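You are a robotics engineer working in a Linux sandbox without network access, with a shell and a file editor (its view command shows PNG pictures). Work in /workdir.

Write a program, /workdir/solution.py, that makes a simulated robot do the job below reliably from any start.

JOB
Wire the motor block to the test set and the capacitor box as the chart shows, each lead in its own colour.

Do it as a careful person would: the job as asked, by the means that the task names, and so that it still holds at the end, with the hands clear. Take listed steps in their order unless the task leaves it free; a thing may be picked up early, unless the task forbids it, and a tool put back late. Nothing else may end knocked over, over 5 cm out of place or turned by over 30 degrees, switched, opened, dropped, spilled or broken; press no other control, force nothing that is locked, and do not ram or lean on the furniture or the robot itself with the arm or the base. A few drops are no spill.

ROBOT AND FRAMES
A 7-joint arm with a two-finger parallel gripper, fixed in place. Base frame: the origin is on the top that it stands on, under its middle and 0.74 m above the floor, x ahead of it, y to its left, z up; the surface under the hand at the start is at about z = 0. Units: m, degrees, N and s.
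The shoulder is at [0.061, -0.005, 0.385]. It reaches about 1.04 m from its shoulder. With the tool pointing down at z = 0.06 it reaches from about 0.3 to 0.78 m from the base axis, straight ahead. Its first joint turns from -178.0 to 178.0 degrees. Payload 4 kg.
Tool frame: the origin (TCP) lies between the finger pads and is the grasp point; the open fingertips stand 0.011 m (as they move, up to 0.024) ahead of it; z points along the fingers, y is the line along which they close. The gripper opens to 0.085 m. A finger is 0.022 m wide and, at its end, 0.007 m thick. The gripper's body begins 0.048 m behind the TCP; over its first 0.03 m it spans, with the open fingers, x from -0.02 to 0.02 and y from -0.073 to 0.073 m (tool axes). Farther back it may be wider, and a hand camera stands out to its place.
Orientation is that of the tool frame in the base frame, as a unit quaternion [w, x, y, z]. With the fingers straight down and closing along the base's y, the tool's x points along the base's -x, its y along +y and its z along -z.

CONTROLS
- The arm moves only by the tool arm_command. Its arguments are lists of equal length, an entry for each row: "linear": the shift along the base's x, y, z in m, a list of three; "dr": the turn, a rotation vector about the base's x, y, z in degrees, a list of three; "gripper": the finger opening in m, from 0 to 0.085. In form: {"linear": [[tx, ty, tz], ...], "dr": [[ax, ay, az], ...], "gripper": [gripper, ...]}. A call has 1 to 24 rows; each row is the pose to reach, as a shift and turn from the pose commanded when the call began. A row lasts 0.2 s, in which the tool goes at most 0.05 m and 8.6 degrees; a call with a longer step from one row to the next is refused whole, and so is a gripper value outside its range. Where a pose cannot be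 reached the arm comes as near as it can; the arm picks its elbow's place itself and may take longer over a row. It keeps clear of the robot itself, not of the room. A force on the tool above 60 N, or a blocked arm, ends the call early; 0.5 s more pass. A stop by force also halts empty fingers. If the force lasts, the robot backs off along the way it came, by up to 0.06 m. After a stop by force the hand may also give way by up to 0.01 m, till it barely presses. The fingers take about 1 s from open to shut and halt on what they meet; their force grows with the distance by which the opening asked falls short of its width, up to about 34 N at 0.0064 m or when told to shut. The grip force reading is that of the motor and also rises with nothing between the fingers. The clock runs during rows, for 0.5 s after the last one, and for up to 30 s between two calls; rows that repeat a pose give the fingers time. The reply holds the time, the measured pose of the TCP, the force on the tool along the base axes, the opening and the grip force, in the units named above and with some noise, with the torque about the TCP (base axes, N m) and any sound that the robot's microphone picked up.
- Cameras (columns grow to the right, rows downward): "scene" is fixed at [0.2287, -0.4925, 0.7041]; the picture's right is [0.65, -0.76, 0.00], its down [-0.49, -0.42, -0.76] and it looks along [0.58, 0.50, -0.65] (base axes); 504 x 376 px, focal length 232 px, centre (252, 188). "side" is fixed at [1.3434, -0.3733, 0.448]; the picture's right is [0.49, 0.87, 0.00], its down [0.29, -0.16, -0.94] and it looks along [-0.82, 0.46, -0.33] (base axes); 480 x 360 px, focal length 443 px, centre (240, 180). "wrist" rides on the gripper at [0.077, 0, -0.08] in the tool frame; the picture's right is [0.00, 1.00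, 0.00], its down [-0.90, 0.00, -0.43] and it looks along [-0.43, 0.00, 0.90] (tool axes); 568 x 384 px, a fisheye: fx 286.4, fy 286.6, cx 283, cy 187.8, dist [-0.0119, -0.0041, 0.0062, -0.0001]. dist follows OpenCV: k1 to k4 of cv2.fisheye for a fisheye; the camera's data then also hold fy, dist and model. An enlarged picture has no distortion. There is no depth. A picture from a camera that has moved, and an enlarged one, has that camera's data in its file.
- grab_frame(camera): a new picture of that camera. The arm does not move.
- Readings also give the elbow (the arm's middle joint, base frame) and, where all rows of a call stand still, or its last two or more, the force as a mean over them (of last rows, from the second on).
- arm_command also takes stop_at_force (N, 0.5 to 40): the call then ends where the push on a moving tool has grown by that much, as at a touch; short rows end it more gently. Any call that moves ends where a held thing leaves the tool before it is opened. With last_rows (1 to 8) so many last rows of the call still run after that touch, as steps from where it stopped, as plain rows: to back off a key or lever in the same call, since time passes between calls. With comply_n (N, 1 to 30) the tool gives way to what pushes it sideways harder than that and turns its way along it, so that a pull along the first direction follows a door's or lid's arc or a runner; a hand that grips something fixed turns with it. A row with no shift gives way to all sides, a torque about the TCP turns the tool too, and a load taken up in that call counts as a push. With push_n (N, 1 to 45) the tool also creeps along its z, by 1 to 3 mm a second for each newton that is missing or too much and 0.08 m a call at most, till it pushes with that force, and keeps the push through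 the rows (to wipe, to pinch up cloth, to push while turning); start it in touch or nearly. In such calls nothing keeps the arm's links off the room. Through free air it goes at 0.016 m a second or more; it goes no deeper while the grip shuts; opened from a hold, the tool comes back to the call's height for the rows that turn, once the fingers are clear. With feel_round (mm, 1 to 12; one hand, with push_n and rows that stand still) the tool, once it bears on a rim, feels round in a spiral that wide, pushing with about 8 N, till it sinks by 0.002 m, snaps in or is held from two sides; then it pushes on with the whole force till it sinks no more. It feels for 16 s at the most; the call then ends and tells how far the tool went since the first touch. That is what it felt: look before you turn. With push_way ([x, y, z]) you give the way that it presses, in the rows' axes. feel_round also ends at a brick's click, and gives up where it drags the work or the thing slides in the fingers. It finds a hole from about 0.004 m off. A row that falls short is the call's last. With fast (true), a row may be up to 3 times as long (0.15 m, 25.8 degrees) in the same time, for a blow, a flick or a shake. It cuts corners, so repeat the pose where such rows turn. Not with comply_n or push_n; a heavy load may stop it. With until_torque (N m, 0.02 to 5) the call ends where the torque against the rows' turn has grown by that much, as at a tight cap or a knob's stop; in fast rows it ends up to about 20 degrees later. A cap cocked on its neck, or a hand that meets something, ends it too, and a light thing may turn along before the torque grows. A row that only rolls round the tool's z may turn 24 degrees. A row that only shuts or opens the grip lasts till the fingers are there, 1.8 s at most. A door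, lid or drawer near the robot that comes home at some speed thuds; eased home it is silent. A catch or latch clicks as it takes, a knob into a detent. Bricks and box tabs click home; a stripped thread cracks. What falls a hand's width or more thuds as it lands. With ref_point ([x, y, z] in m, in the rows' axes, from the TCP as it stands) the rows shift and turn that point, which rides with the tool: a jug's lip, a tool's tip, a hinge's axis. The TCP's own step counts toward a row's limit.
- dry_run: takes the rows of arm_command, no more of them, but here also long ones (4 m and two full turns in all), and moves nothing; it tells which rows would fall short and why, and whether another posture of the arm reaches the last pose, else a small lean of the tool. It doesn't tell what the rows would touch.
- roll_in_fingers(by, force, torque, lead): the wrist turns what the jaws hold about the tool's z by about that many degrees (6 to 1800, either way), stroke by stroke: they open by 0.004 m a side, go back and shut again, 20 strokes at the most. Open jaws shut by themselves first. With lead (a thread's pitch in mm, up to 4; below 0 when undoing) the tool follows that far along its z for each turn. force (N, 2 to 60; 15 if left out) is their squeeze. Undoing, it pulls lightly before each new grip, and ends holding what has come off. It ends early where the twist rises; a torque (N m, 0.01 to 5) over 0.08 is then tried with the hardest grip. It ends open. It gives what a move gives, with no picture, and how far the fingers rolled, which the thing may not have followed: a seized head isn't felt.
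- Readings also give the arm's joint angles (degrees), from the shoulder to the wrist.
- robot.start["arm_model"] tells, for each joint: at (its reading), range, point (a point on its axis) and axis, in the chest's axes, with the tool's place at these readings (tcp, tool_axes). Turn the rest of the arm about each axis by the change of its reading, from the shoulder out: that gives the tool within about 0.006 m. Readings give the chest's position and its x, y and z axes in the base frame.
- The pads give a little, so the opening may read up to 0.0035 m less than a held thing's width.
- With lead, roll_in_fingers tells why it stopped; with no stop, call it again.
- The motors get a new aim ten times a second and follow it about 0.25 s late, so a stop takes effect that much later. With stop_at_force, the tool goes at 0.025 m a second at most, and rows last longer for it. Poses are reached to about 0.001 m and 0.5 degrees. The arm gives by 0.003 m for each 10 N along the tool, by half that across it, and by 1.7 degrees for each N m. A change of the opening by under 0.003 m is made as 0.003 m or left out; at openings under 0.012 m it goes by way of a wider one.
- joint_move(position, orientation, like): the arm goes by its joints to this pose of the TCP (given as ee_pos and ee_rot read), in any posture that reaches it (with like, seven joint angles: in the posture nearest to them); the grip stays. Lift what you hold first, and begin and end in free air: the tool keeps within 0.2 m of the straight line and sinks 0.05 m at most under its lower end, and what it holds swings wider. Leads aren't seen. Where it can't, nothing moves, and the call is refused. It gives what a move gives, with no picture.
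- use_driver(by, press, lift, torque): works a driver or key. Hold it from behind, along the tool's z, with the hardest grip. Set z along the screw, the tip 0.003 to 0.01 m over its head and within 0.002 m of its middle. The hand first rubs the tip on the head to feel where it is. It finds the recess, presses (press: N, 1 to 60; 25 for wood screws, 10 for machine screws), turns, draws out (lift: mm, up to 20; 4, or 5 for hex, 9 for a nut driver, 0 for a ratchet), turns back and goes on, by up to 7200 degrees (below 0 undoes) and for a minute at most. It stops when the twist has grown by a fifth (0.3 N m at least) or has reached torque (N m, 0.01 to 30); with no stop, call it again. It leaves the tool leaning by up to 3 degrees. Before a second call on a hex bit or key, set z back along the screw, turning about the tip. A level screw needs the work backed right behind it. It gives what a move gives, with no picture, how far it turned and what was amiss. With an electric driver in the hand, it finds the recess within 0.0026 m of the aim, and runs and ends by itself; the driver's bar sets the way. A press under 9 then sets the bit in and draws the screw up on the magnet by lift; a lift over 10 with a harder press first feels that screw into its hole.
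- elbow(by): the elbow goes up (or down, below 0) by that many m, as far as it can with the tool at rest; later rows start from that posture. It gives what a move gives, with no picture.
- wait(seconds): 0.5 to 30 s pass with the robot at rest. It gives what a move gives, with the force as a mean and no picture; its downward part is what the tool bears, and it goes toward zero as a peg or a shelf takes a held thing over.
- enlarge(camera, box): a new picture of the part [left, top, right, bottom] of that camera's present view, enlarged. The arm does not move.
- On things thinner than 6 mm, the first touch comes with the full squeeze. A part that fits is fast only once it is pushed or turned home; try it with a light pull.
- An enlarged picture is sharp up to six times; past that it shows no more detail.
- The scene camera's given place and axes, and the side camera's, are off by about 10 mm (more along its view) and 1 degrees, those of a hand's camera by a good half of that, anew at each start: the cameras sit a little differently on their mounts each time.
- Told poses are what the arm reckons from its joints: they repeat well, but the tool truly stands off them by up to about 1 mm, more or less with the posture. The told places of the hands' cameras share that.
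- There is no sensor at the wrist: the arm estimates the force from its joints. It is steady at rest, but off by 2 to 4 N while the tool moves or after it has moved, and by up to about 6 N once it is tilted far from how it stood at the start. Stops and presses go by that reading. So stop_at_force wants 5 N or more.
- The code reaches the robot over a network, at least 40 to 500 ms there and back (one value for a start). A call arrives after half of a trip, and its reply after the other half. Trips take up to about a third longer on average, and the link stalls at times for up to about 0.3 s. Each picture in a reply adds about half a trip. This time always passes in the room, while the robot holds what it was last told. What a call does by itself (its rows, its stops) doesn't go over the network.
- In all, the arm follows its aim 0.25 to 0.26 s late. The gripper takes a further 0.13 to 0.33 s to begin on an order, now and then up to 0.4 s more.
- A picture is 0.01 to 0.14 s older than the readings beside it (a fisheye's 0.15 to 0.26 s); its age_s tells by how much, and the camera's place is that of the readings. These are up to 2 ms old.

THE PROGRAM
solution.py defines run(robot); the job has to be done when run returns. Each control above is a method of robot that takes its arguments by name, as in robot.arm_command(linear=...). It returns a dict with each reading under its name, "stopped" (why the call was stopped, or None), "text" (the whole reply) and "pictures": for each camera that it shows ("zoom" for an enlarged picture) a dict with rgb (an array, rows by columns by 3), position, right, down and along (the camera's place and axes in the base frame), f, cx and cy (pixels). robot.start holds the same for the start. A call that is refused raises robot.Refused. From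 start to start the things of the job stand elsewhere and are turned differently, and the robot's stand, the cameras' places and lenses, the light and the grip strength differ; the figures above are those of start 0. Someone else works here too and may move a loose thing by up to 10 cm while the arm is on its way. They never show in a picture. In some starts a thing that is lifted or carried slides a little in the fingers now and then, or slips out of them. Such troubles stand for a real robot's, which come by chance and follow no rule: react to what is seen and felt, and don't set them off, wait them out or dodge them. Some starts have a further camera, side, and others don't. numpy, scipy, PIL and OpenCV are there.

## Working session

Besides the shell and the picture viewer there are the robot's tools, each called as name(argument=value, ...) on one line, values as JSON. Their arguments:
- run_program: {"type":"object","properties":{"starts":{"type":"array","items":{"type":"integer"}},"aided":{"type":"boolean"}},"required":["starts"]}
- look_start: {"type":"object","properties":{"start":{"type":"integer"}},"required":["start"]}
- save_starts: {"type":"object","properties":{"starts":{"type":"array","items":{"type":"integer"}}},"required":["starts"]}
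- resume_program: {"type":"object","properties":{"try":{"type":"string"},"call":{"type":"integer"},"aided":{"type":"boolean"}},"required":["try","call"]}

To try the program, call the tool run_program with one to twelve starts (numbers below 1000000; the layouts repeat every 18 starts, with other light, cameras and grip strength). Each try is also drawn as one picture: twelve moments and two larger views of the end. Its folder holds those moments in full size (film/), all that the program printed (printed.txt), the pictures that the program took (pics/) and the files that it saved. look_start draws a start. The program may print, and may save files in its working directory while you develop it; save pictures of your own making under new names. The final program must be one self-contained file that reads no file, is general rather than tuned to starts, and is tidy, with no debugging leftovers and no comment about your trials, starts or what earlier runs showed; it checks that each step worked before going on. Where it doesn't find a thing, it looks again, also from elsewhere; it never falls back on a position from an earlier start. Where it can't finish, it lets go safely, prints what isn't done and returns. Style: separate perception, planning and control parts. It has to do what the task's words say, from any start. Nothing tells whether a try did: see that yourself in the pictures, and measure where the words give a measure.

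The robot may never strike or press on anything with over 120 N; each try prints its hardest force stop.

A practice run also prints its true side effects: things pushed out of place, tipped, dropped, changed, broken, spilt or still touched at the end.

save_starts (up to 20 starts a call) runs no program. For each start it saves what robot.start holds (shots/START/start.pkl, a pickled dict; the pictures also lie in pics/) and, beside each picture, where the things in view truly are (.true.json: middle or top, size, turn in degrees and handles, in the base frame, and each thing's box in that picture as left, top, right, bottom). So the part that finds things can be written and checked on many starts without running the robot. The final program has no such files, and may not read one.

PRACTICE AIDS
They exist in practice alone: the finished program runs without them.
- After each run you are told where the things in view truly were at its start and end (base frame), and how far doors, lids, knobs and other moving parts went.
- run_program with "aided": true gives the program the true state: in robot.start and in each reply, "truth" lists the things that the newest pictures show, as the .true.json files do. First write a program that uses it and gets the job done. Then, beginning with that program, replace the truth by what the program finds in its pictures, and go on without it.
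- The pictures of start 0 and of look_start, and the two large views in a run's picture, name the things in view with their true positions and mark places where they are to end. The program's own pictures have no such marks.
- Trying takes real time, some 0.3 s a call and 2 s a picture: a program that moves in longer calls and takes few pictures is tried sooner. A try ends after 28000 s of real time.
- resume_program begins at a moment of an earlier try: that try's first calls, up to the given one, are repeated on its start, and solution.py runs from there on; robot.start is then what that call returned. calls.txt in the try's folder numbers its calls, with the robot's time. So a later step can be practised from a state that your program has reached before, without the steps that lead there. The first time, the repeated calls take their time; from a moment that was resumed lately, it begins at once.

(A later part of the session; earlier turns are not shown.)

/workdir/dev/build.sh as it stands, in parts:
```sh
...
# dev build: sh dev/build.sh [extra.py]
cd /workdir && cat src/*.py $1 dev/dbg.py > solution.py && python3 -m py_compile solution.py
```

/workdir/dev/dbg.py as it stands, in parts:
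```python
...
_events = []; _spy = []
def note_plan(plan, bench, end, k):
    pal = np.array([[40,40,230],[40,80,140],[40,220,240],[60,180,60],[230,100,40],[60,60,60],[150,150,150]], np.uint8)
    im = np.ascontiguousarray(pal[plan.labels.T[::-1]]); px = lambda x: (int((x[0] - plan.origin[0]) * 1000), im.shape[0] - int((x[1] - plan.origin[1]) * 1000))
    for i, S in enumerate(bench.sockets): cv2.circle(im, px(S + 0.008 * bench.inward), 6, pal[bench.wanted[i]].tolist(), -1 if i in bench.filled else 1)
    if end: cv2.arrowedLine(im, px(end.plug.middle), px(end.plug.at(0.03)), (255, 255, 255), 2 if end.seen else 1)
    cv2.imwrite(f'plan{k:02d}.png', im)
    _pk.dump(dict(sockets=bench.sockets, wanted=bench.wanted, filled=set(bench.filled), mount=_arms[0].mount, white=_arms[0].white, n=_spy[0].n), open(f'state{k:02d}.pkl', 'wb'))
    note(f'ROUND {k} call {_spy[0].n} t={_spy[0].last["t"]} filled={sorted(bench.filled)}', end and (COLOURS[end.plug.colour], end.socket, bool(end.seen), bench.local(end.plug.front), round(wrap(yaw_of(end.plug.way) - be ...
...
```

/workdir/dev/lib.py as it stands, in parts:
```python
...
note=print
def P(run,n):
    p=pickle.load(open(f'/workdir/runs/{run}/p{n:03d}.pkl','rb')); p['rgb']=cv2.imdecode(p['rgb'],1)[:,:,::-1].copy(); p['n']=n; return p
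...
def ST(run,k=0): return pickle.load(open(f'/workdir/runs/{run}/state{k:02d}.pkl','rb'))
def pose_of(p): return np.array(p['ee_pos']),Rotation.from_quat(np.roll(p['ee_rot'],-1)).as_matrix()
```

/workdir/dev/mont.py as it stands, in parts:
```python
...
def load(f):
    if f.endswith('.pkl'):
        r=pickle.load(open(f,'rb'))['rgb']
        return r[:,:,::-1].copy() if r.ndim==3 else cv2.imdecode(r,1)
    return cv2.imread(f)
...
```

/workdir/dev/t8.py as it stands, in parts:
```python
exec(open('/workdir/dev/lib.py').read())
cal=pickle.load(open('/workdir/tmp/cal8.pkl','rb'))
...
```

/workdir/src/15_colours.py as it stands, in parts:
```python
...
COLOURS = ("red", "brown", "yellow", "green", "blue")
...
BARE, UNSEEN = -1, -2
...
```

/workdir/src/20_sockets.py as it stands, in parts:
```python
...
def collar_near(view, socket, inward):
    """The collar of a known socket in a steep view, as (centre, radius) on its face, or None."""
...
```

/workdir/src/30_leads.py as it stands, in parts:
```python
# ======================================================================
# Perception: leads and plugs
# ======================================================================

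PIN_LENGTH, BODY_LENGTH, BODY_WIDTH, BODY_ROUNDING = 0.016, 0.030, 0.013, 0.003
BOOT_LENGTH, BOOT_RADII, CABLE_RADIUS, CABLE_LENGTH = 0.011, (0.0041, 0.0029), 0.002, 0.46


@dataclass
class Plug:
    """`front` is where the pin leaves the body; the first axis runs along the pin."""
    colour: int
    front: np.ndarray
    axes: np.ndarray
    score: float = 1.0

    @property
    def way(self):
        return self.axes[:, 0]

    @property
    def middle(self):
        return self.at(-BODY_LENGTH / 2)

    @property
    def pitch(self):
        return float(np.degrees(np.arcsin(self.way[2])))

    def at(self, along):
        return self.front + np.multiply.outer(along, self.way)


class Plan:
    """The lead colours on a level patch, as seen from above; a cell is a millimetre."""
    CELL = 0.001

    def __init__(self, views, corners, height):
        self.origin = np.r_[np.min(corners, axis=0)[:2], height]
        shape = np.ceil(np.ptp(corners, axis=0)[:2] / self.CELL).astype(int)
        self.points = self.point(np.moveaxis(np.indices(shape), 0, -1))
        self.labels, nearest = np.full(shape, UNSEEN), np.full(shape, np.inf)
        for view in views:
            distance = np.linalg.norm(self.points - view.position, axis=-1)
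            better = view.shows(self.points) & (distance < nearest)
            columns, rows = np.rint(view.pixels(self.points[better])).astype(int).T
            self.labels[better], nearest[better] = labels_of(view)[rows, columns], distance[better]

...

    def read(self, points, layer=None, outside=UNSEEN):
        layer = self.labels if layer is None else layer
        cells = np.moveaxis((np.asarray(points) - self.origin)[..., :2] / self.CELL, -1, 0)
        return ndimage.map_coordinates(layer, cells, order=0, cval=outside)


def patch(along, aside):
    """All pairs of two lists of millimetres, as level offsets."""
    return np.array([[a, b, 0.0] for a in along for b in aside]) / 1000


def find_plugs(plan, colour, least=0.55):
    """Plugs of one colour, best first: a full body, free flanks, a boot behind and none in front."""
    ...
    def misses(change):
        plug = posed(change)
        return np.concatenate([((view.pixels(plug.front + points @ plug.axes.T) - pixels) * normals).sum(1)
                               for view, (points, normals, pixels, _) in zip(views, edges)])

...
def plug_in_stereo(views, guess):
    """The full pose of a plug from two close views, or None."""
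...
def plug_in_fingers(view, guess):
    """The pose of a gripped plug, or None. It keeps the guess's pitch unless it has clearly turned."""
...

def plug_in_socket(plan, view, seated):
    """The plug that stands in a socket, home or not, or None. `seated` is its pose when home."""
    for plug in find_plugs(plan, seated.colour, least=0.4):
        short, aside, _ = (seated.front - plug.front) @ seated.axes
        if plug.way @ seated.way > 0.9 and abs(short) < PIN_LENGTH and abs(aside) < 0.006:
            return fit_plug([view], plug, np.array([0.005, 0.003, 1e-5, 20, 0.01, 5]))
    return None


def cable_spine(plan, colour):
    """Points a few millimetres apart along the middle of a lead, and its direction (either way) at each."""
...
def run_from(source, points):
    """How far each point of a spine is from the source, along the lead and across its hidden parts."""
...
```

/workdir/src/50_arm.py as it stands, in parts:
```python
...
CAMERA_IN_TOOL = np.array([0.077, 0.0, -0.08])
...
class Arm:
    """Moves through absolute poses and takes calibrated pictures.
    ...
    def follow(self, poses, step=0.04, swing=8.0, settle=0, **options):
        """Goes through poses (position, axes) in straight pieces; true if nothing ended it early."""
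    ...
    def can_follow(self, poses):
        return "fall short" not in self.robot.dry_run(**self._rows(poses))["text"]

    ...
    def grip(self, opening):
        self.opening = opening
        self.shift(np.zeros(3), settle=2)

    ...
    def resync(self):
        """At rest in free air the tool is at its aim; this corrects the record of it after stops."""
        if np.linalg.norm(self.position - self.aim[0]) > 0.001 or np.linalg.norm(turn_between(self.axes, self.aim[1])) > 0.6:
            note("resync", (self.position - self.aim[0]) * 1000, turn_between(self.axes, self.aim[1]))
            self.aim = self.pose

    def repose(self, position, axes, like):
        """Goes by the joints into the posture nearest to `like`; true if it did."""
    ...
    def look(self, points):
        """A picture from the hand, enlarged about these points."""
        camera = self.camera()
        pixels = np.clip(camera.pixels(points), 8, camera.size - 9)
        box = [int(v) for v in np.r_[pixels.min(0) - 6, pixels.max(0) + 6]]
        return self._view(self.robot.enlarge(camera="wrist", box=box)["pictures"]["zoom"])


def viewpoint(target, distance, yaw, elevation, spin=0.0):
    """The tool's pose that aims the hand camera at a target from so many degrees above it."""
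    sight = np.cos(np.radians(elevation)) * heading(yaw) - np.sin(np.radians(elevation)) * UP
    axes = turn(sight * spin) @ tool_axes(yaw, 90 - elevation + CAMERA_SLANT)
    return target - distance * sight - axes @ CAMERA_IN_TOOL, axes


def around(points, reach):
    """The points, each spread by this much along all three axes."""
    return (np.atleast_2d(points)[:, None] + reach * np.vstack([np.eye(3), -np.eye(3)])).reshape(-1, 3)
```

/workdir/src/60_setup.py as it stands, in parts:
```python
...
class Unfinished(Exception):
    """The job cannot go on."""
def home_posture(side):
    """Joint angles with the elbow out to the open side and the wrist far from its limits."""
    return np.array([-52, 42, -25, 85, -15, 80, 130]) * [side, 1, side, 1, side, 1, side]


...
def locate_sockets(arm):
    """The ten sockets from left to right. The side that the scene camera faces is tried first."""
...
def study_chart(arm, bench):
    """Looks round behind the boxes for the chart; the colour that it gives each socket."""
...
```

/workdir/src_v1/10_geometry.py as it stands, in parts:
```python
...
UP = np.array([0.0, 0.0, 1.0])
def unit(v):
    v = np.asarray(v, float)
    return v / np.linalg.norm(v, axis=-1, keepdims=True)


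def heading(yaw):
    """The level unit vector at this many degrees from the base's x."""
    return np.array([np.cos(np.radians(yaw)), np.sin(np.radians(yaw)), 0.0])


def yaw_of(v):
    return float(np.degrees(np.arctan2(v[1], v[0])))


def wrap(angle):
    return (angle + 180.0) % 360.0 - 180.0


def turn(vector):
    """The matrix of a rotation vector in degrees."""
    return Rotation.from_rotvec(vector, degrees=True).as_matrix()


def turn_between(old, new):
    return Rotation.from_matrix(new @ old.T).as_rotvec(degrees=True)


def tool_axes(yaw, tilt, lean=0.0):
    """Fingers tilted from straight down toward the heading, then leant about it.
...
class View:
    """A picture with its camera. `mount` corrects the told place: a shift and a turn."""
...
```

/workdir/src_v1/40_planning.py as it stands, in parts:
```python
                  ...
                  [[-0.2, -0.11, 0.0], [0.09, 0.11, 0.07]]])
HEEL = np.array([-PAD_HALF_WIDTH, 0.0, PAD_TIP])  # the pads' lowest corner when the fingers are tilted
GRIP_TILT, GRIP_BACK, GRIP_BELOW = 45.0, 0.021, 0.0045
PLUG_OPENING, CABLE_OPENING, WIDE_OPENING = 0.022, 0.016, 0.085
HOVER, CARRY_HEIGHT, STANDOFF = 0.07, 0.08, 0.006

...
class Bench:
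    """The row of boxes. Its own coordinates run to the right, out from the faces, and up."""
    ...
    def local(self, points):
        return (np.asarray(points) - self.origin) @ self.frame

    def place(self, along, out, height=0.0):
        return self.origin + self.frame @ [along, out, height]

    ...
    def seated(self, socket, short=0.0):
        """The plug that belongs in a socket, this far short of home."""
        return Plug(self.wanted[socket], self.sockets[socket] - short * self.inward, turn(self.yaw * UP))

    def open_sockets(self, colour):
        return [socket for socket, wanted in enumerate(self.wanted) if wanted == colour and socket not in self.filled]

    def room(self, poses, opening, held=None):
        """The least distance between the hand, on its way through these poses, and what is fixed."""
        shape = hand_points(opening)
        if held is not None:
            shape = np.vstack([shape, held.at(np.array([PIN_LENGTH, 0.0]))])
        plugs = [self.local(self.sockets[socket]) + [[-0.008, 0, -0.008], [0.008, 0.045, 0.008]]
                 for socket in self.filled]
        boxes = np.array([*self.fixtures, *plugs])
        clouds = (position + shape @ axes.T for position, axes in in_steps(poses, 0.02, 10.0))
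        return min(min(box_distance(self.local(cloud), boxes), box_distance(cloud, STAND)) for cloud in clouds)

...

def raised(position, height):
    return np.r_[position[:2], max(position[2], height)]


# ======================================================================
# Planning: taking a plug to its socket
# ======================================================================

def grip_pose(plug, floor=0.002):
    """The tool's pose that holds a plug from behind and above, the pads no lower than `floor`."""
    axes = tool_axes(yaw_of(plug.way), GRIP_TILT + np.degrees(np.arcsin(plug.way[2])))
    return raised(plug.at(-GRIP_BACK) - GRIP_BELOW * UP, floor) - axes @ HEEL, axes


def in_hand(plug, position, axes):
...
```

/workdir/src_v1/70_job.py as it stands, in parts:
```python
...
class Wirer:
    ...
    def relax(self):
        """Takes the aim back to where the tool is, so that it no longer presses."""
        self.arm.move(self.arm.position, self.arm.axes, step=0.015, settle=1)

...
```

View /workdir/tmp/m.png

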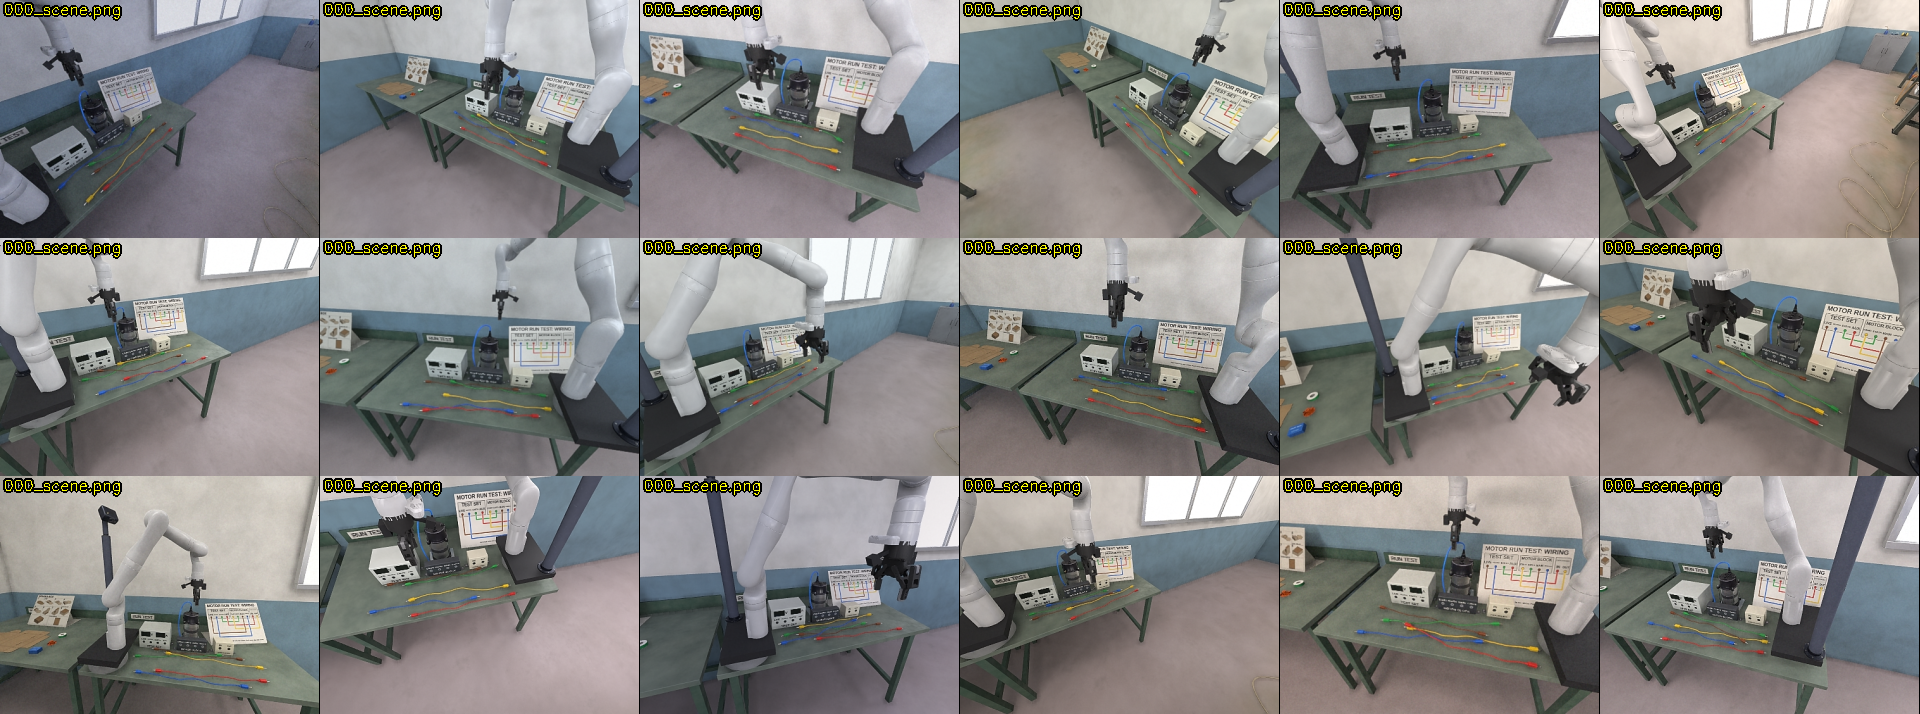

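```bash
cd /workdir && python3 - <<'E'
s=open('src/40_planning.py').read()
head=s[:s.index('# ======================================================================\n# Planning: taking a plug')]
head=head.replace('''HEEL = np.array([-PAD_HALF_WIDTH''','''SHOULDER, WRIST_BEHIND, WRIST_REACH = np.array([0.06, 0.0, 0.385]), 0.31, (0.25, 0.725)
PAD_HALF_WIDTH, PAD_TIP = 0.011, 0.0235
HEEL = np.array([-PAD_HALF_WIDTH''')
head=head.replace('''GRIP_TILT, GRIP_BACK, GRIP_BELOW = 45.0, 0.021, 0.0045
''','')
head=head.replace('HOVER, CARRY_HEIGHT, STANDOFF = 0.07, 0.08, 0.006','HOVER, SLANT, CARRY_HEIGHT, STANDOFF = 0.07, 0.03, 0.08, 0.006')
head=head.replace('''    def room(self''','''    def ready(self, socket):
        return self.seated(socket, PIN_LENGTH + STANDOFF)

    def anchors(self, colour):
        """The plugs of a lead that are in their sockets."""
        return [self.seated(socket) for socket in self.filled if self.wanted[socket] == colour]

    def room(self''')
head=head.replace('''def raised(position, height):
    return np.r_[position[:2], max(position[2], height)]
''','''def raised(position, height):
    return np.r_[position[:2], max(position[2], height)]


def in_reach(poses):
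    spans = [np.linalg.norm(position - WRIST_BEHIND * axes[:, 2] - SHOULDER) for position, axes in poses]
    return WRIST_REACH[0] < min(spans) and max(spans) < WRIST_REACH[1]


def descent(position, axes, slant):
    """Three poses that come down to this one: hovering, from `slant` behind it; just above it; there."""
    back = -slant * heading(yaw_of(axes[:, 0]))
    return [(position + HOVER * UP + back, axes), (position + 0.016 * UP, axes), (position, axes)]
''')
body='''# ======================================================================
# Planning: taking a plug to its socket
# ======================================================================

# A grip is the fingers' tilt, and how far the pads' heel is behind the plug's front and below its axis.
BENCH_GRIP, SOCKET_GRIP = (45.0, 0.021, 0.0045), (60.0, 0.017, 0.009)


def grip_route(plug, grip=BENCH_GRIP, floor=0.002):
    """The descent that puts the pads round a plug from behind and above, no lower than `floor`."""
    tilt, behind, below = grip
    axes = tool_axes(yaw_of(plug.way), tilt + np.clip(plug.pitch, -25, 5))
    return descent(raised(plug.at(-behind) - below * UP, floor) - axes @ HEEL, axes, SLANT)


def in_hand(plug, position, axes):
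    return Plug(plug.colour, (plug.front - position) @ axes, axes.T @ plug.axes)


def squared(held):
    """A plug in the tool's frame once the pads have shut on it."""
    way, across = unit(held.way * [1, 0, 1]), np.array([0.0, -1.0, 0.0])
    return Plug(held.colour, held.front * [1, 0, 1], np.column_stack([way, across, np.cross(way, across)]))


def in_room(held, position, axes):
    return Plug(held.colour, position + axes @ held.front, axes @ held.axes)


def level_tilt(held):
    """The fingers' tilt at which a held plug is level."""
    return np.degrees(np.arctan2(held.way[2], held.way[0]))


def pose_for(held, goal):
    """The tool's pose that brings a held plug level to the goal's place and heading."""
    axes = tool_axes(yaw_of(goal.way), level_tilt(held))
    return goal.front - axes @ held.front, axes


def carry_route(bench, start, held, goal):
    """A low way for a held plug from the tool's pose `start` to the goal, or None.

    It begins by drawing the pin back from under whatever may lie on it.
    """
    end = pose_for(held, goal)
    height = end[0][2] - goal.front[2] + CARRY_HEIGHT
    last = raised(end[0], height) - 0.01 * bench.inward
    halfway = turn(turn_between(start[1], end[1]) / 2) @ start[1]
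    for back, bulge in product((SLANT, 0.0), (0.0, 0.03, 0.06, 0.1)):
        first = start[0] - back * heading(yaw_of(start[1][:, 0])) + 0.015 * UP
        poses = [(first, start[1]), (raised(first, height), start[1]),
                 ((raised(first, height) + last) / 2 - bulge * bench.inward, halfway), (last, end[1]), end]
        if bench.room(poses, BODY_WIDTH, held) > 0.003:
            return poses
    return None


def clutter(plan, plug):
    """Whether something lies on a plug or another plug is in the fingers' way, and whether a cable is."""
    def labels(along, aside):
        return plan.read(plug.front + patch(along, aside) @ plug.axes.T)

    top = labels(range(-28, -1), range(-3, 4))
    flanks = patch(range(-34, -4), [*range(-19, -9), *range(10, 20)])
    bodies = np.any([ndimage.binary_opening(plan.labels == colour, np.ones((8, 8)))
                     for colour in range(len(COLOURS)) if colour != plug.colour], axis=0)
    crowded = plan.read(plug.front + flanks @ plug.axes.T, bodies.astype(int), 0).sum() > 12
    covered = np.sum((top >= 0) & (top != plug.colour)) > 14
    return covered or crowded, np.sum(labels(range(-30, -11), [*range(-20, -9), *range(10, 21)]) >= 0) > 8


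def can_take(bench, plug, margin=0.004):
    """Whether the hand has room to come down on a plug, and a fair way to turn it to the boxes."""
    poses = grip_route(plug)
    return (abs(wrap(yaw_of(plug.way) - bench.yaw)) < 140 and -30 < plug.pitch < 17 and in_reach(poses)
            and bench.room(poses, PLUG_OPENING) > margin)


@dataclass
class End:
    """A loose end of a lead. Where its plug is hidden, `plug` stands for the last that shows of it."""
    plug: Plug
    socket: int
    seen: bool
    spine: np.ndarray
    ways: np.ndarray


def loose_ends(bench, plan, colour):
    """The ends of a lead that are still to be plugged in, each with the socket on its own side."""
    sockets = bench.open_sockets(colour)
    if not sockets:
        return []
    spine, ways = cable_spine(plan, colour)
    if len(spine) < 5:
        return []
    plugs = [plug for plug in find_plugs(plan, colour)
             if all(np.linalg.norm((plug.front - anchor.front)[:2]) > 0.03 or bench.out(plug.front) > 0.008
                    for anchor in bench.anchors(colour))][:len(sockets)]
    seen = len(plugs)
    while len(plugs) < len(sockets):
        known = plugs + bench.anchors(colour)
        run = run_from(known[-1].middle if known else np.median(spine, axis=0), spine)
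        last = spine[np.argmax(np.where(np.isfinite(run), run, 0))]
        axes = turn(yaw_of(last - spine[np.linalg.norm(spine - last, axis=1) < 0.04].mean(0)) * UP)
        plugs.append(Plug(colour, last + 0.015 * axes[:, 0], axes))
    order = np.argsort([plug.middle @ bench.right for plug in plugs])
    return [End(plugs[k], socket, k < seen, spine, ways) for k, socket in zip(order, sockets)]


def next_end(bench, plan, effort):
    """The end to deal with now, or None.

    Ends that plugged leads would shut in come first, then lead by lead from the boxes outward,
    beginning with the end that shoves its lead the least. One that has cost effort waits for others.
    """
    def urgency(end):
        shut_in = end.seen and bench.out(end.plug.middle) < 0.08 and not can_take(bench, end.plug)
        awkward = not end.seen or clutter(plan.near(end.plug.middle, 0.05), end.plug)[0]
        inboard = np.sign((end.spine.mean(0) - end.plug.middle) @ bench.right) * bench.right
        shove = (bench.sockets[end.socket] - end.plug.middle) @ inboard
        return (np.median(bench.out(end.spine)) - 0.3 * shut_in - 0.2 * len(bench.anchors(end.plug.colour))
                + 0.12 * awkward + 0.05 * shove + 0.04 * effort[end.socket])

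    ends = [end for colour in range(len(COLOURS)) for end in loose_ends(bench, plan, colour)]
    return min(ends, key=urgency, default=None)


# ======================================================================
# Planning: drawing an awkward end into the open
# ======================================================================

OPEN_STRIP = (0.06, 0.19)  # how far from the faces a cable may be laid down
SPRING_BACK = 0.4  # the share of a bend that a released cable undoes


@dataclass
class Pinch:
    """A hold on a cable, `run` behind its plug's front; `way` leads along the cable to the plug."""
    point: np.ndarray
    run: float
    way: np.ndarray
    yaw: float
    tilt: float

    def pose(self, point, yaw):
        axes = tool_axes(yaw, self.tilt)
        return point * [1, 1, 0] - axes @ HEEL, axes

    def descent(self):
        return descent(*self.pose(self.point, self.yaw), slant=0.0)

    def route(self, goal, yaw):
        """Poses that lift the cable, take it to a goal and lower it there with the tool at this heading."""
        (start, axes), (end, end_axes) = self.pose(self.point, self.yaw), self.pose(goal, yaw)
        lift = 0.05 * UP
        return [(start + lift, axes), ((start + end) / 2 + lift, axes), (end + lift, end_axes), (end + 0.005 * UP, end_axes)]

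    def is_free(self, plan, colour):
        labels = plan.read(self.point + patch(range(-10, 19, 2), range(-16, 17, 2)) @ turn(self.yaw * UP).T)
        return np.sum((labels >= 0) & (labels != colour)) < 2


def pinches(bench, plan, end, runs, best, tried):
    """The pinches between two runs that the hand has room for, those near the best run first."""
    run = run_from(end.plug.front, end.spine)
    options = []
    for point, way, distance in zip(end.spine, end.ways, run):
        if not runs[0] < distance < runs[1]:
            continue
        close = np.linalg.norm(end.spine - point, axis=1) < 0.02
        way = way * (1 if (distance - run[close]) @ (end.spine[close] - point) @ way > 0 else -1)
        stale = sum(np.linalg.norm(point - old) < 0.015 for old in tried)
        for back, skew, tilt in product((0, 180), (0, -22, 22, -45, 45), (15, 30, 42, 52)):
            yaw = yaw_of(way) + back + skew
            twist = abs(wrap(yaw - bench.yaw))
            cost = (abs(distance - best) + 0.0008 * abs(skew) + 0.0003 * abs(tilt - 25)
                    + 0.001 * max(twist - 90, 0) + 0.08 * stale)
            if twist < 125:
                options.append((cost, Pinch(point, distance, way, yaw, tilt)))
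    for _, pinch in sorted(options, key=lambda option: option[0]):
        poses = pinch.descent()
        if (in_reach(poses) and pinch.is_free(plan, end.plug.colour) and bench.room(poses[-1:], CABLE_OPENING) > 0.004
                and bench.room(poses, CABLE_OPENING) > 0.004):
            yield pinch


def is_slack(bench, end, pinch, goal):
    """Whether the cable is long enough for the pinch to get to the goal."""
    spare = CABLE_LENGTH - pinch.run
    return all(np.linalg.norm(goal - anchor.at(-BODY_LENGTH - BOOT_LENGTH)) < spare
               for anchor in bench.anchors(end.plug.colour))


def lay_route(bench, plan, end, pinch):
    """Poses that lay a cable, pinched near its plug, where that plug will be easy to take, or None.

    A cable that is pushed along its length buckles and throws its plug aside, so that is avoided.
    """
    colour = end.plug.colour
    free = plan.space_for(colour)
    rest = end.spine[np.argmin(np.abs(run_from(end.plug.front, end.spine) - pinch.run - 0.2))]
    along, now = bench.local(pinch.point)[0], wrap(yaw_of(pinch.way) - bench.yaw)
    options = []
    for shift, out in product(np.arange(-0.16, 0.17, 0.02), np.linspace(*OPEN_STRIP, 12)):
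        goal = bench.place(along + shift, out, pinch.point[2])
        move = np.linalg.norm(goal - pinch.point)
        squeeze = np.linalg.norm(pinch.point - rest) - np.linalg.norm(goal - rest)
        if move < 0.025 or squeeze > 0.06 or not is_slack(bench, end, pinch, goal):
            continue
        for angle in np.arange(-100, 101, 20)[np.abs(np.arange(-100, 101, 20) - now) < 100]:
            sprung = angle + SPRING_BACK * wrap(yaw_of(goal - rest) - bench.yaw - angle)
            plug = Plug(colour, goal + pinch.run * heading(bench.yaw + sprung), turn((bench.yaw + sprung) * UP))
            space = plan.read(plug.at(np.linspace(0.01, -0.07, 9)), free, 0)
            cost = (-min(space[:6].min(), 0.03) - 0.5 * min(space.min(), 0.02) + 0.1 * move
                    + 0.4 * max(squeeze - 0.01, 0) + 0.00005 * abs(angle - now) + 0.0003 * max(abs(sprung) - 85, 0))
            if bench.out(plug.front) < OPEN_STRIP[1] and out - pinch.run * np.cos(np.radians(angle)) > 0.03:
                options.append((cost, plug, goal, angle))
    back = 180 * (heading(pinch.yaw) @ pinch.way < 0)
    for _, plug, goal, angle in sorted(options, key=lambda option: option[0])[:200]:
        poses = pinch.route(goal, bench.yaw + angle + back)
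        if (abs(wrap(angle + back)) < 130 and in_reach(poses) and can_take(bench, plug, 0.018)
                and bench.room(poses, CABLE_OPENING) > 0.003):
            note("  lay: expect", bench.local(plug.front), wrap(yaw_of(plug.way) - bench.yaw))
            return poses
    return None


def haul_route(bench, plan, end, pinch):
    """Poses that pull a cable away from its plug and toward the open, so that the plug trails after, or None."""
    goals = [(pinch.point - length * heading(yaw_of(pinch.way) + bend), bend)
             for length, bend in product((0.11, 0.07), (0, -20, 20, -40, 40, -60, 60))]
    for goal, bend in goals:
        poses = pinch.route(goal, pinch.yaw + bend / 2)
        if (0.1 < bench.out(goal) < OPEN_STRIP[1] and is_slack(bench, end, pinch, goal) and in_reach(poses)
                and bench.room(poses, CABLE_OPENING) > 0.003):
            return poses
    return None


def drags(bench, plan, end, tried, haul_first):
    """Pinches with their routes that would bring an end into the open, the likeliest first."""
    ways = [((0.058, 0.13), 0.06, lay_route), ((0.058, 0.4), 0.17, haul_route)]
    for runs, best, route in ways[::-1] if haul_first else ways:
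        for pinch in islice(pinches(bench, plan, end, runs, best, tried), 0, 18, 3):
            poses = route(bench, plan, end, pinch)
            if poses:
                yield pinch, poses


'''
open('src/40_planning.py','w').write(head+body)

s=open('src/30_leads.py').read()
s=s.replace('''        self.origin = np.r_[np.min''','''        self.views = views
        self.origin = np.r_[np.min''')
s=s.replace('''    def read(self, points''','''    def near(self, point, reach):
        return Plan(self.views, around(point, reach), self.origin[2])

    def space_for(self, colour):
        """Each cell's distance from the other leads."""
        return ndimage.distance_transform_edt((self.labels < 0) | (self.labels == colour)) * self.CELL

    def read(self, points''')
s=s.replace('''def plug_in_socket(plan, view, seated):
    """The plug that stands in a socket, home or not, or None. `seated` is its pose when home."""
''','''def plug_in_socket(views, seated):
    """The plug that stands in a socket, home or not, or None. `seated` is its pose when home."""
    view = min(views, key=lambda view: np.linalg.norm(view.position - seated.middle))
    plan = Plan([view], around(seated.middle, 0.05), seated.front[2])
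    plan.labels[(plan.points - seated.front) @ seated.way > 0] = BARE
''')
open('src/30_leads.py','w').write(s)

open('src/70_job.py','w').write('''# ======================================================================
# Control: handling plugs and cables
# ======================================================================

TOUCH_FORCE, SNAG_FORCE, FEEL_FORCE, MAX_PUSH = 6.0, 12.0, 12.0, 48.0
ENTERED = 0.0125  # a plug that is less short of home than this has its pin in the socket


class Setback(Exception):
    """A step did not work; the leads have to be looked over again."""


class Hand:
    """The single actions. Each checks its outcome and raises Setback if it failed."""

    def __init__(self, arm, bench):
        self.arm, self.bench = arm, bench
        self.posture = None
        self.taken_from = None
        self.heights = [-0.001]  # how far above their sockets held plugs seemed when they were in them

    def go(self, pose, opening):
        self.arm.opening = opening
        if not self.arm.follow(self.bench.route(self.arm.aim, pose, opening), settle=2):
            raise Setback("the hand did not get there")

    def can_go(self, poses, opening):
        return self.arm.can_follow(self.bench.route(self.arm.aim, poses[0], opening) + poses[1:])

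    def unwind(self, pose):
        """Goes to a pose above the bench, and back into the usual posture if the arm has left it."""
        arm, bench = self.arm, self.bench
        arm.opening = WIDE_OPENING
        arrived = arm.follow(bench.route(arm.aim, pose, arm.opening), settle=2)
        if not arrived or self.posture is None or np.abs(arm.joints - self.posture).max() > 30:
            arm.repose(*pose, home_posture(np.sign(bench.inward[1])))
            arm.move(*pose, settle=2)
            self.posture = arm.joints
        arm.resync()

    def survey(self, sway):
        """A plan of the whole bench from three places above it; `sway` shifts these."""
        arm, bench, views = self.arm, self.bench, []
        ahead = bench.right * np.sign(bench.right[0])
        foot = bench.origin - ahead * (bench.origin @ ahead)
        for station, span in ((0.49, (0.33, 0.66)), (0.70, (0.57, 0.98)), (0.28, (0.03, 0.42))):
            pose = viewpoint(foot + (station + sway) * ahead - 0.21 * bench.inward, 0.34, bench.yaw, 102)
            if views:
                self.go(pose, WIDE_OPENING)
            else:
                self.unwind(pose)
            views.append(arm.look([foot + a * ahead - out * bench.inward for a, out in product(span, (-0.03, 0.28))]))
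        plan = Plan(views, [foot + a * ahead - out * bench.inward for a, out in product((0, 1.02), (-0.04, 0.33))],
                    BODY_WIDTH / 2)
        plan.labels[bench.out(plan.points) < 0.001] = BARE
        return plan

    def inspect(self, guess, grip):
        """Two close views from above a plug; its pose and a plan of what is round it."""
        arm, bench, views = self.arm, self.bench, []
        over, axes = grip_route(guess, grip)[0]
        beside = max(((over + side * axes[:, 1], axes) for side in (-0.05, 0.05)),
                     key=lambda pose: min(bench.room([pose], WIDE_OPENING), 0.02) + 0.01 * in_reach([pose]))
        self.go(beside, WIDE_OPENING)
        views.append(arm.look(around(guess.middle, 0.05)))
        arm.opening = 0.04
        arm.move(over, axes, step=0.02, settle=3)
        views.append(arm.look(around(guess.middle, 0.05)))
        plug = plug_in_stereo(views, guess)
        if plug is None:
            raise Setback("the plug is not where it was seen")
        note("inspect", bench.local(plug.front) * 1000, "yaw", wrap(yaw_of(plug.way) - bench.yaw), "pitch", plug.pitch, "roll", np.degrees(plug.axes[2, 1]), plug.score)
        return plug, Plan(views[1:], around(plug.middle, 0.05), plug.middle[2])

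    def come_down(self, poses, opening, deeper=0.0):
        """Follows a descent, gently at the last; how far the fingers stayed from its end."""
        arm, (position, axes) = self.arm, poses[-1]
        arm.grip(opening)
        arm.follow(poses[:-1], step=0.015)
        arm.move(position - deeper * UP, axes, step=0.005, settle=1, stop_at_force=TOUCH_FORCE)
        note("  down", (arm.position - position) * 1000, arm.force)
        return np.linalg.norm(arm.position - position)

    def take(self, plug, poses):
        """Comes down on a plug and grips it; its pose in the tool's frame."""
        arm = self.arm
        if self.come_down(poses, PLUG_OPENING) > 0.003:
            raise Setback("something is in the way of the fingers")
        arm.grip(0.0)
        if abs(arm.gap - BODY_WIDTH) > 0.002:
            arm.grip(PLUG_OPENING)
            raise Setback("the fingers did not shut on the plug alone")
        return squared(in_hand(plug, *arm.pose))

    def let_go(self, opening, rise):
        self.arm.grip(opening)
        self.taken_from = None
        self.arm.shift(rise * UP, step=0.02)

    def carry(self, poses):
        """Takes what is in the fingers along, stopping if its cable catches."""
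        if not self.arm.follow(poses, step=0.02, swing=6, settle=2, stop_at_force=SNAG_FORCE):
            raise Setback("the lead did not come along")

    def line_up(self, held, socket):
        """Looks at the held plug and the socket together; the plug in the tool's frame and its pose when home."""
        arm, bench = self.arm, self.bench
        guess, home = in_room(held, *arm.pose), bench.seated(socket)
        view = arm.look(around(guess.at(-0.01), 0.038))
        plug = plug_in_fingers(view, guess)
        if plug is None or abs(arm.gap - BODY_WIDTH) > 0.002 or not 32 < level_tilt(in_hand(plug, *arm.pose)) < 62:
            raise Setback("the plug has slipped in the fingers")
        collar = collar_near(view, home.front, bench.inward)
        aside = (collar[0] - home.front) @ bench.right if collar else 0.0
        note("  collar", collar and (collar[0] - home.front) @ bench.frame * 1000)
        home.front = home.front + aside * bench.right + np.median(self.heights) * UP
        return in_hand(plug, *arm.pose), home

    def short_of(self, held, home):
        return (home.front - in_room(held, *self.arm.pose).front) @ self.bench.inward

    def enter(self, held, home):
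        """Slides the pin into the socket's mouth, feeling round for it if need be; true if it is in."""
        arm, inward = self.arm, self.bench.inward
        position, axes = pose_for(held, home)
        arm.follow([(position - (PIN_LENGTH + 0.004) * inward, axes)] * 3 + [(position - 0.007 * inward, axes)],
                   step=0.003, settle=2)
        note("enter off", (arm.position - position) @ self.bench.frame * 1000, arm.force)
        if self.short_of(held, home) > ENTERED:
            arm.relax()
            arm.shift(np.zeros(3), settle=10, push_n=FEEL_FORCE, push_way=inward.tolist(), feel_round=6)
            arm.aim = arm.pose
            note("FELT short", (arm.position - position) @ self.bench.frame * 1000, arm.force)
        return self.short_of(held, home) < ENTERED

    def press_home(self, held, home):
        """Pushes harder step by step, giving way sideways, then lets go; true if the plug snapped in."""
        arm, inward, snapped = self.arm, self.bench.inward, "snap" in self.arm.reading["text"]
        for _ in range(14):
            push = -arm.force @ inward
            if snapped or push > MAX_PUSH or self.short_of(held, home) < -0.003:
                break
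            aside = arm.force + push * inward
            aside -= np.clip(aside, -2, 2)
            went = arm.shift(0.005 * inward + np.clip(0.0005 * aside, -0.003, 0.003), step=0.004, settle=2)
            snapped = "snap" in arm.reading["text"]
            if not went:
                break
        note("pressed off", (arm.position - pose_for(held, home)[0]) @ self.bench.frame * 1000, "push", push, arm.force, snapped)
        arm.relax()
        note("  relaxed off", (arm.position - pose_for(held, home)[0]) @ self.bench.frame * 1000, arm.force)
        return snapped

    def plug_in(self, plug, socket, floor):
        """Takes a loose plug and pushes it into its socket; true if it snapped in."""
        arm, bench = self.arm, self.bench
        poses = grip_route(plug, floor=floor)
        held = self.take(plug, poses)
        self.taken_from = poses
        route = carry_route(bench, arm.aim, held, bench.ready(socket))
        if route is None:
            raise Setback("there is no way to the socket")
        self.carry(route)
        for _ in range(2):
            held, home = self.line_up(held, socket)
            if self.enter(held, home):
                break
            arm.shift(-0.015 * bench.inward, step=0.005)
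            arm.move(*pose_for(held, bench.ready(socket)), step=0.01, settle=2)
        else:
            raise Setback("the pin did not find its socket")
        snapped = self.press_home(held, home)
        if snapped:
            self.heights.append((in_room(held, *arm.pose).front - bench.sockets[socket])[2])
        self.let_go(0.026, 0.06)
        return snapped

    def push_again(self, plug, socket):
        """Grips a plug that stands in its socket and pushes it home; true if it snapped in."""
        arm, home = self.arm, self.bench.seated(socket)
        plug, _ = self.inspect(plug, SOCKET_GRIP)
        held = self.take(plug, grip_route(plug, SOCKET_GRIP))
        home.front = home.front + (plug.at(PIN_LENGTH / 2) - home.front) * UP
        position, axes = pose_for(held, home)
        arm.move(position - self.short_of(held, home) * self.bench.inward, axes, step=0.003, swing=3, settle=2)
        snapped = self.press_home(held, home)
        self.let_go(0.026, 0.06)
        return snapped

    def drag(self, colour, pinch, route):
        """Pinches a cable where a close view shows it, and takes it along a route."""
        arm, bench = self.arm, self.bench
        note("pinch", bench.local(pinch.point), "run", pinch.run, "yaw", wrap(pinch.yaw - bench.yaw), "way", wrap(yaw_of(pinch.way) - bench.yaw), pinch.tilt, "to", bench.local(route[-1][0]), wrap(yaw_of(route[-1][1][:, 0]) - bench.yaw))
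        self.go(pinch.descent()[0], 0.03)
        close = Plan([arm.look(around(pinch.point, 0.04))], around(pinch.point, 0.04), CABLE_RADIUS)
        offset = min((cable_spine(close, colour)[0] - pinch.point) * [1, 1, 0], key=np.linalg.norm, default=None)
        if offset is None or np.linalg.norm(offset) > 0.02:
            raise Setback("the cable is not where it was seen")
        pinch.point = pinch.point + offset - (offset @ pinch.way) * pinch.way
        if not pinch.is_free(close, colour) or bench.room(pinch.descent(), CABLE_OPENING) < 0.001:
            raise Setback("the cable does not lie free")
        self.come_down(pinch.descent(), CABLE_OPENING, deeper=0.001)
        arm.grip(0.0)
        if not 0.001 < arm.gap < 0.009:
            arm.grip(PLUG_OPENING)
            raise Setback("the fingers missed the cable")
        self.carry(route)
        self.let_go(CABLE_OPENING, HOVER)

    def give_up(self):
        """Lays down whatever is in the fingers, a plug where it was taken from, and lifts the hand."""
        arm, bench = self.arm, self.bench
        arm.relax()
        if arm.opening == 0.0 and arm.gap > 0.001:
            position, axes = arm.aim
            if self.taken_from:
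                clear = position - max(0.0, 0.1 - bench.out(position)) * bench.inward
                arm.follow([(clear, axes), *bench.route((clear, axes), self.taken_from[0], PLUG_OPENING)],
                           step=0.02, swing=6, stop_at_force=SNAG_FORCE)
            arm.shift(min(0.0, 0.005 - (arm.position + arm.axes @ HEEL)[2]) * UP, step=0.02, stop_at_force=TOUCH_FORCE)
        arm.grip(max(arm.opening, 0.026))
        self.taken_from = None
        rises = [descent(*arm.aim, slant)[::-1] for slant in (0.0, SLANT)]
        arm.follow(max(rises, key=lambda poses: min(bench.room(poses, arm.opening), 0.004)), step=0.02)


# ======================================================================
# Control: the job
# ======================================================================

HOME_TOLERANCE = 0.0035
MAX_ROUNDS, MAX_PUSHES = 30, 4


class Wirer:
    """Deals with one end at a time, looking the whole bench over before each."""

    def __init__(self, arm, bench):
        self.hand, self.bench = Hand(arm, bench), bench
        self.effort, self.misses, self.pushes = Counter(), Counter(), Counter()
        self.snapped, self.home = set(), set()
        self.pinched = []

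    def take_stock(self, plan):
        """Notes which sockets hold a plug and which of these are home; the other plugs by socket.

        A plug is home if it looks so, and has snapped in or withstood a second push.
        """
        bench = self.bench
        plugs = {socket: plug_in_socket(plan.views, bench.seated(socket)) for socket in range(len(bench.sockets))}
        bench.filled = {socket for socket, plug in plugs.items() if plug}
        deep = {socket for socket in bench.filled
                if (bench.sockets[socket] - plugs[socket].front) @ bench.inward < HOME_TOLERANCE}
        note("stock", {k: (round(float((bench.sockets[k] - plugs[k].front) @ bench.inward * 1000), 1), round(float(plugs[k].score), 2)) for k in sorted(bench.filled)})
        self.snapped &= bench.filled
        self.home = {socket for socket in deep if socket in self.snapped or self.pushes[socket]}
        return {socket: plugs[socket] for socket in bench.filled - self.home if self.pushes[socket] < MAX_PUSHES}

    def is_feasible(self, plug, socket, from_here):
        """Whether a plug can be taken as it lies and carried to its socket."""
        if not can_take(self.bench, plug):
            return False
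        poses = grip_route(plug)
        route = carry_route(self.bench, poses[-1], squared(in_hand(plug, *poses[-1])), self.bench.ready(socket))
        return route is not None and (not from_here or self.hand.can_go(poses + route, PLUG_OPENING))

    def serve(self, plan, end):
        """Plugs an end in if it can be taken as it lies, else draws it into the open."""
        hand, socket = self.hand, end.socket
        self.effort[socket] += 1
        if end.seen and self.misses[socket] < 2 and self.is_feasible(end.plug, socket, from_here=True):
            self.misses[socket] += 1
            plug, close = hand.inspect(end.plug, BENCH_GRIP)
            blocked, hemmed = clutter(close, plug)
            note("  blocked, hemmed", blocked, hemmed)
            if not blocked and self.is_feasible(plug, socket, from_here=False):
                self.pushes[socket] = 0
                if hand.plug_in(plug, socket, floor=0.0045 if hemmed else 0.002):
                    self.snapped.add(socket)
                return
        self.misses[socket] = 0
        haul_first = not end.seen or self.effort[socket] % 4 == 0
        for pinch, route in drags(self.bench, plan, end, self.pinched, haul_first):
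            if hand.can_go(pinch.descent() + route, CABLE_OPENING):
                self.pinched.append(pinch.point)
                return hand.drag(end.plug.colour, pinch, route)
        note("NO DRAG")

    def step(self, number):
        """Looks the bench over and does the next thing; false when nothing is left to do."""
        plan = self.hand.survey(0.015 * (number % 3 - 1))
        unsure = self.take_stock(plan)
        end = None if unsure else next_end(self.bench, plan, self.effort)
        note_plan(plan, self, end, number)
        if unsure:
            socket = min(unsure)
            self.pushes[socket] += 1
            if self.hand.push_again(unsure[socket], socket):
                self.snapped.add(socket)
        elif end:
            self.serve(plan, end)
        return bool(unsure) or len(self.bench.filled) < len(self.bench.sockets)

    def wire(self):
        for number in range(MAX_ROUNDS):
            try:
                if not self.step(number):
                    break
            except Setback as setback:
                note("SETBACK", setback)
                self.hand.give_up()
        missing = [f"socket {socket + 1} ({COLOURS[colour]})" for socket, colour in enumerate(self.bench.wanted)
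                   if socket not in self.home]
        if missing:
            raise Unfinished("no plug is home in " + ", ".join(missing))


def run(robot):
    arm = Arm(robot)
    try:
        bench = Bench(locate_sockets(arm))
        bench.wanted = study_chart(arm, bench)
        Wirer(arm, bench).wire()
        print("All ten plugs are home.")
    except Unfinished as reason:
        print(f"Not done: {reason}.")
''')
s=open('dev/dbg.py').read()
s=s.replace('def note_plan(plan, bench, end, k):\n','def note_plan(plan, wirer, end, k):\n    bench = wirer.bench\n')
s=s.replace("n=_spy[0].n)","n=_spy[0].n, heights=wirer.hand.heights, **{a: getattr(wirer, a) for a in ('effort', 'misses', 'pushes', 'snapped', 'pinched')})")
open('dev/dbg.py','w').write(s)
s=open('dev/lib.py').read()
s+='''
def V(run,n,st):
    p=P(run,n); pos,ax=pose_of(p); return View({**p,'position':pos+ax@CAMERA_IN_TOOL},st['mount'],st['white'])
def replay(run,k):
    st=ST(run,k); b=Bench(st['sockets']); b.wanted=st['wanted']; b.filled=st['filled']
    ns=sorted(n for n in (int(os.path.basename(f)[1:-4]) for f in glob.glob(f'/workdir/runs/{run}/p[0-9]*.pkl')) if n<=st['n'])[-3:]
    return st,b,plan_of(b,[V(run,n,st) for n in ns])
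def plan_of(b,views):
    ahead=b.right*np.sign(b.right[0]); foot=b.origin-ahead*(b.origin@ahead)
    plan=Plan(views,[foot+a*ahead-out*b.inward for a,out in product((0,1.02),(-0.04,0.33))],BODY_WIDTH/2); plan.labels[b.out(plan.points)<0.001]=BARE
    return plan
'''
open('dev/lib.py','w').write(s)
E
cat dev/t8.py | head -30; python3 -c "
import pickle; d=pickle.load(open('/workdir/tmp/cal8.pkl','rb')); print(type(d), list(d)[:3], [type(x) for x in list(d.values())[0]])"
```

```text
exec(open('/workdir/dev/lib.py').read())
cal=pickle.load(open('/workdir/tmp/cal8.pkl','rb'))
def draw(v,q,z=2):
    im=cv2.resize(np.ascontiguousarray(v.rgb[:,:,::-1]),None,fx=z,fy=z,interpolation=cv2.INTER_CUBIC)
    pts=np.vstack([q.front+plug_outline(v,q)[0]@q.axes.T,q.at(0.016)])
    px=(v.pixels(pts)+.5)*z-.5
    for x in px: cv2.circle(im,tuple(np.rint(x).astype(int).tolist()),1,(255,255,255),-1)
    a=np.maximum(px.min(0)-30,0).astype(int);b=(px.max(0)+30).astype(int)
    return im[a[1]:b[1],a[0]:b[0]]
ims=[];names=[];data=[]
for s in cal:
    run=f'008_start{s}'
    _,_,n=pickle.load(open(f'/workdir/runs/{run}/cal.pkl','rb')); m,S=cal[s]
    ps=[p for p in allP(run) if p['n']>n and p['rgb'].shape[0]==568]
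    w=white_of(ps[0]['rgb'])
    for a,b in list(zip(ps[4::2],ps[5::2]))[1:3]:
        va,vb=View(a,m,w),View(b,m,w)
        c=vb.on_plane([284,284],0.0065*UP,UP)
        T=min([x for x in b['truth'] if 'plug' in x['name']],key=lambda x:np.linalg.norm(x['centre']-c)); col=COLOURS.index(T['name'].split()[0])
        t=time.time()
        g=find_plugs(Plan([vb],around(c,0.05),0.0065),col)
        if not g: print(s,'none');continue
        q=fit_plug([va,vb],g[0],np.array([.005,.005,.01,15,15,8]))
        print(s,T['name'][:5],round(g[0].score,2),round(q.score,2),'err',((q.at(-0.012)-T['centre'])*1000).round(1),'z',T['centre'][2],'ypr',Rotation.from_matrix(q.axes).as_euler('ZYX',degrees=True).round(1),round(time.time()-t,2))
        ims.append(draw(vb,q));names.append(str(s)); data.append((s,va.picture,vb.picture,m,w,col,q.front,q.axes,T['centre']))
pickle.dump(data,open('/workdir/tmp/st.pkl','wb'))
mont(ims[:16],'/workdir/tmp/m.png',8,225,640,names)
<class 'dict'> [1, 2, 4] [<class 'numpy.ndarray'>, <class 'numpy.ndarray'>]
```

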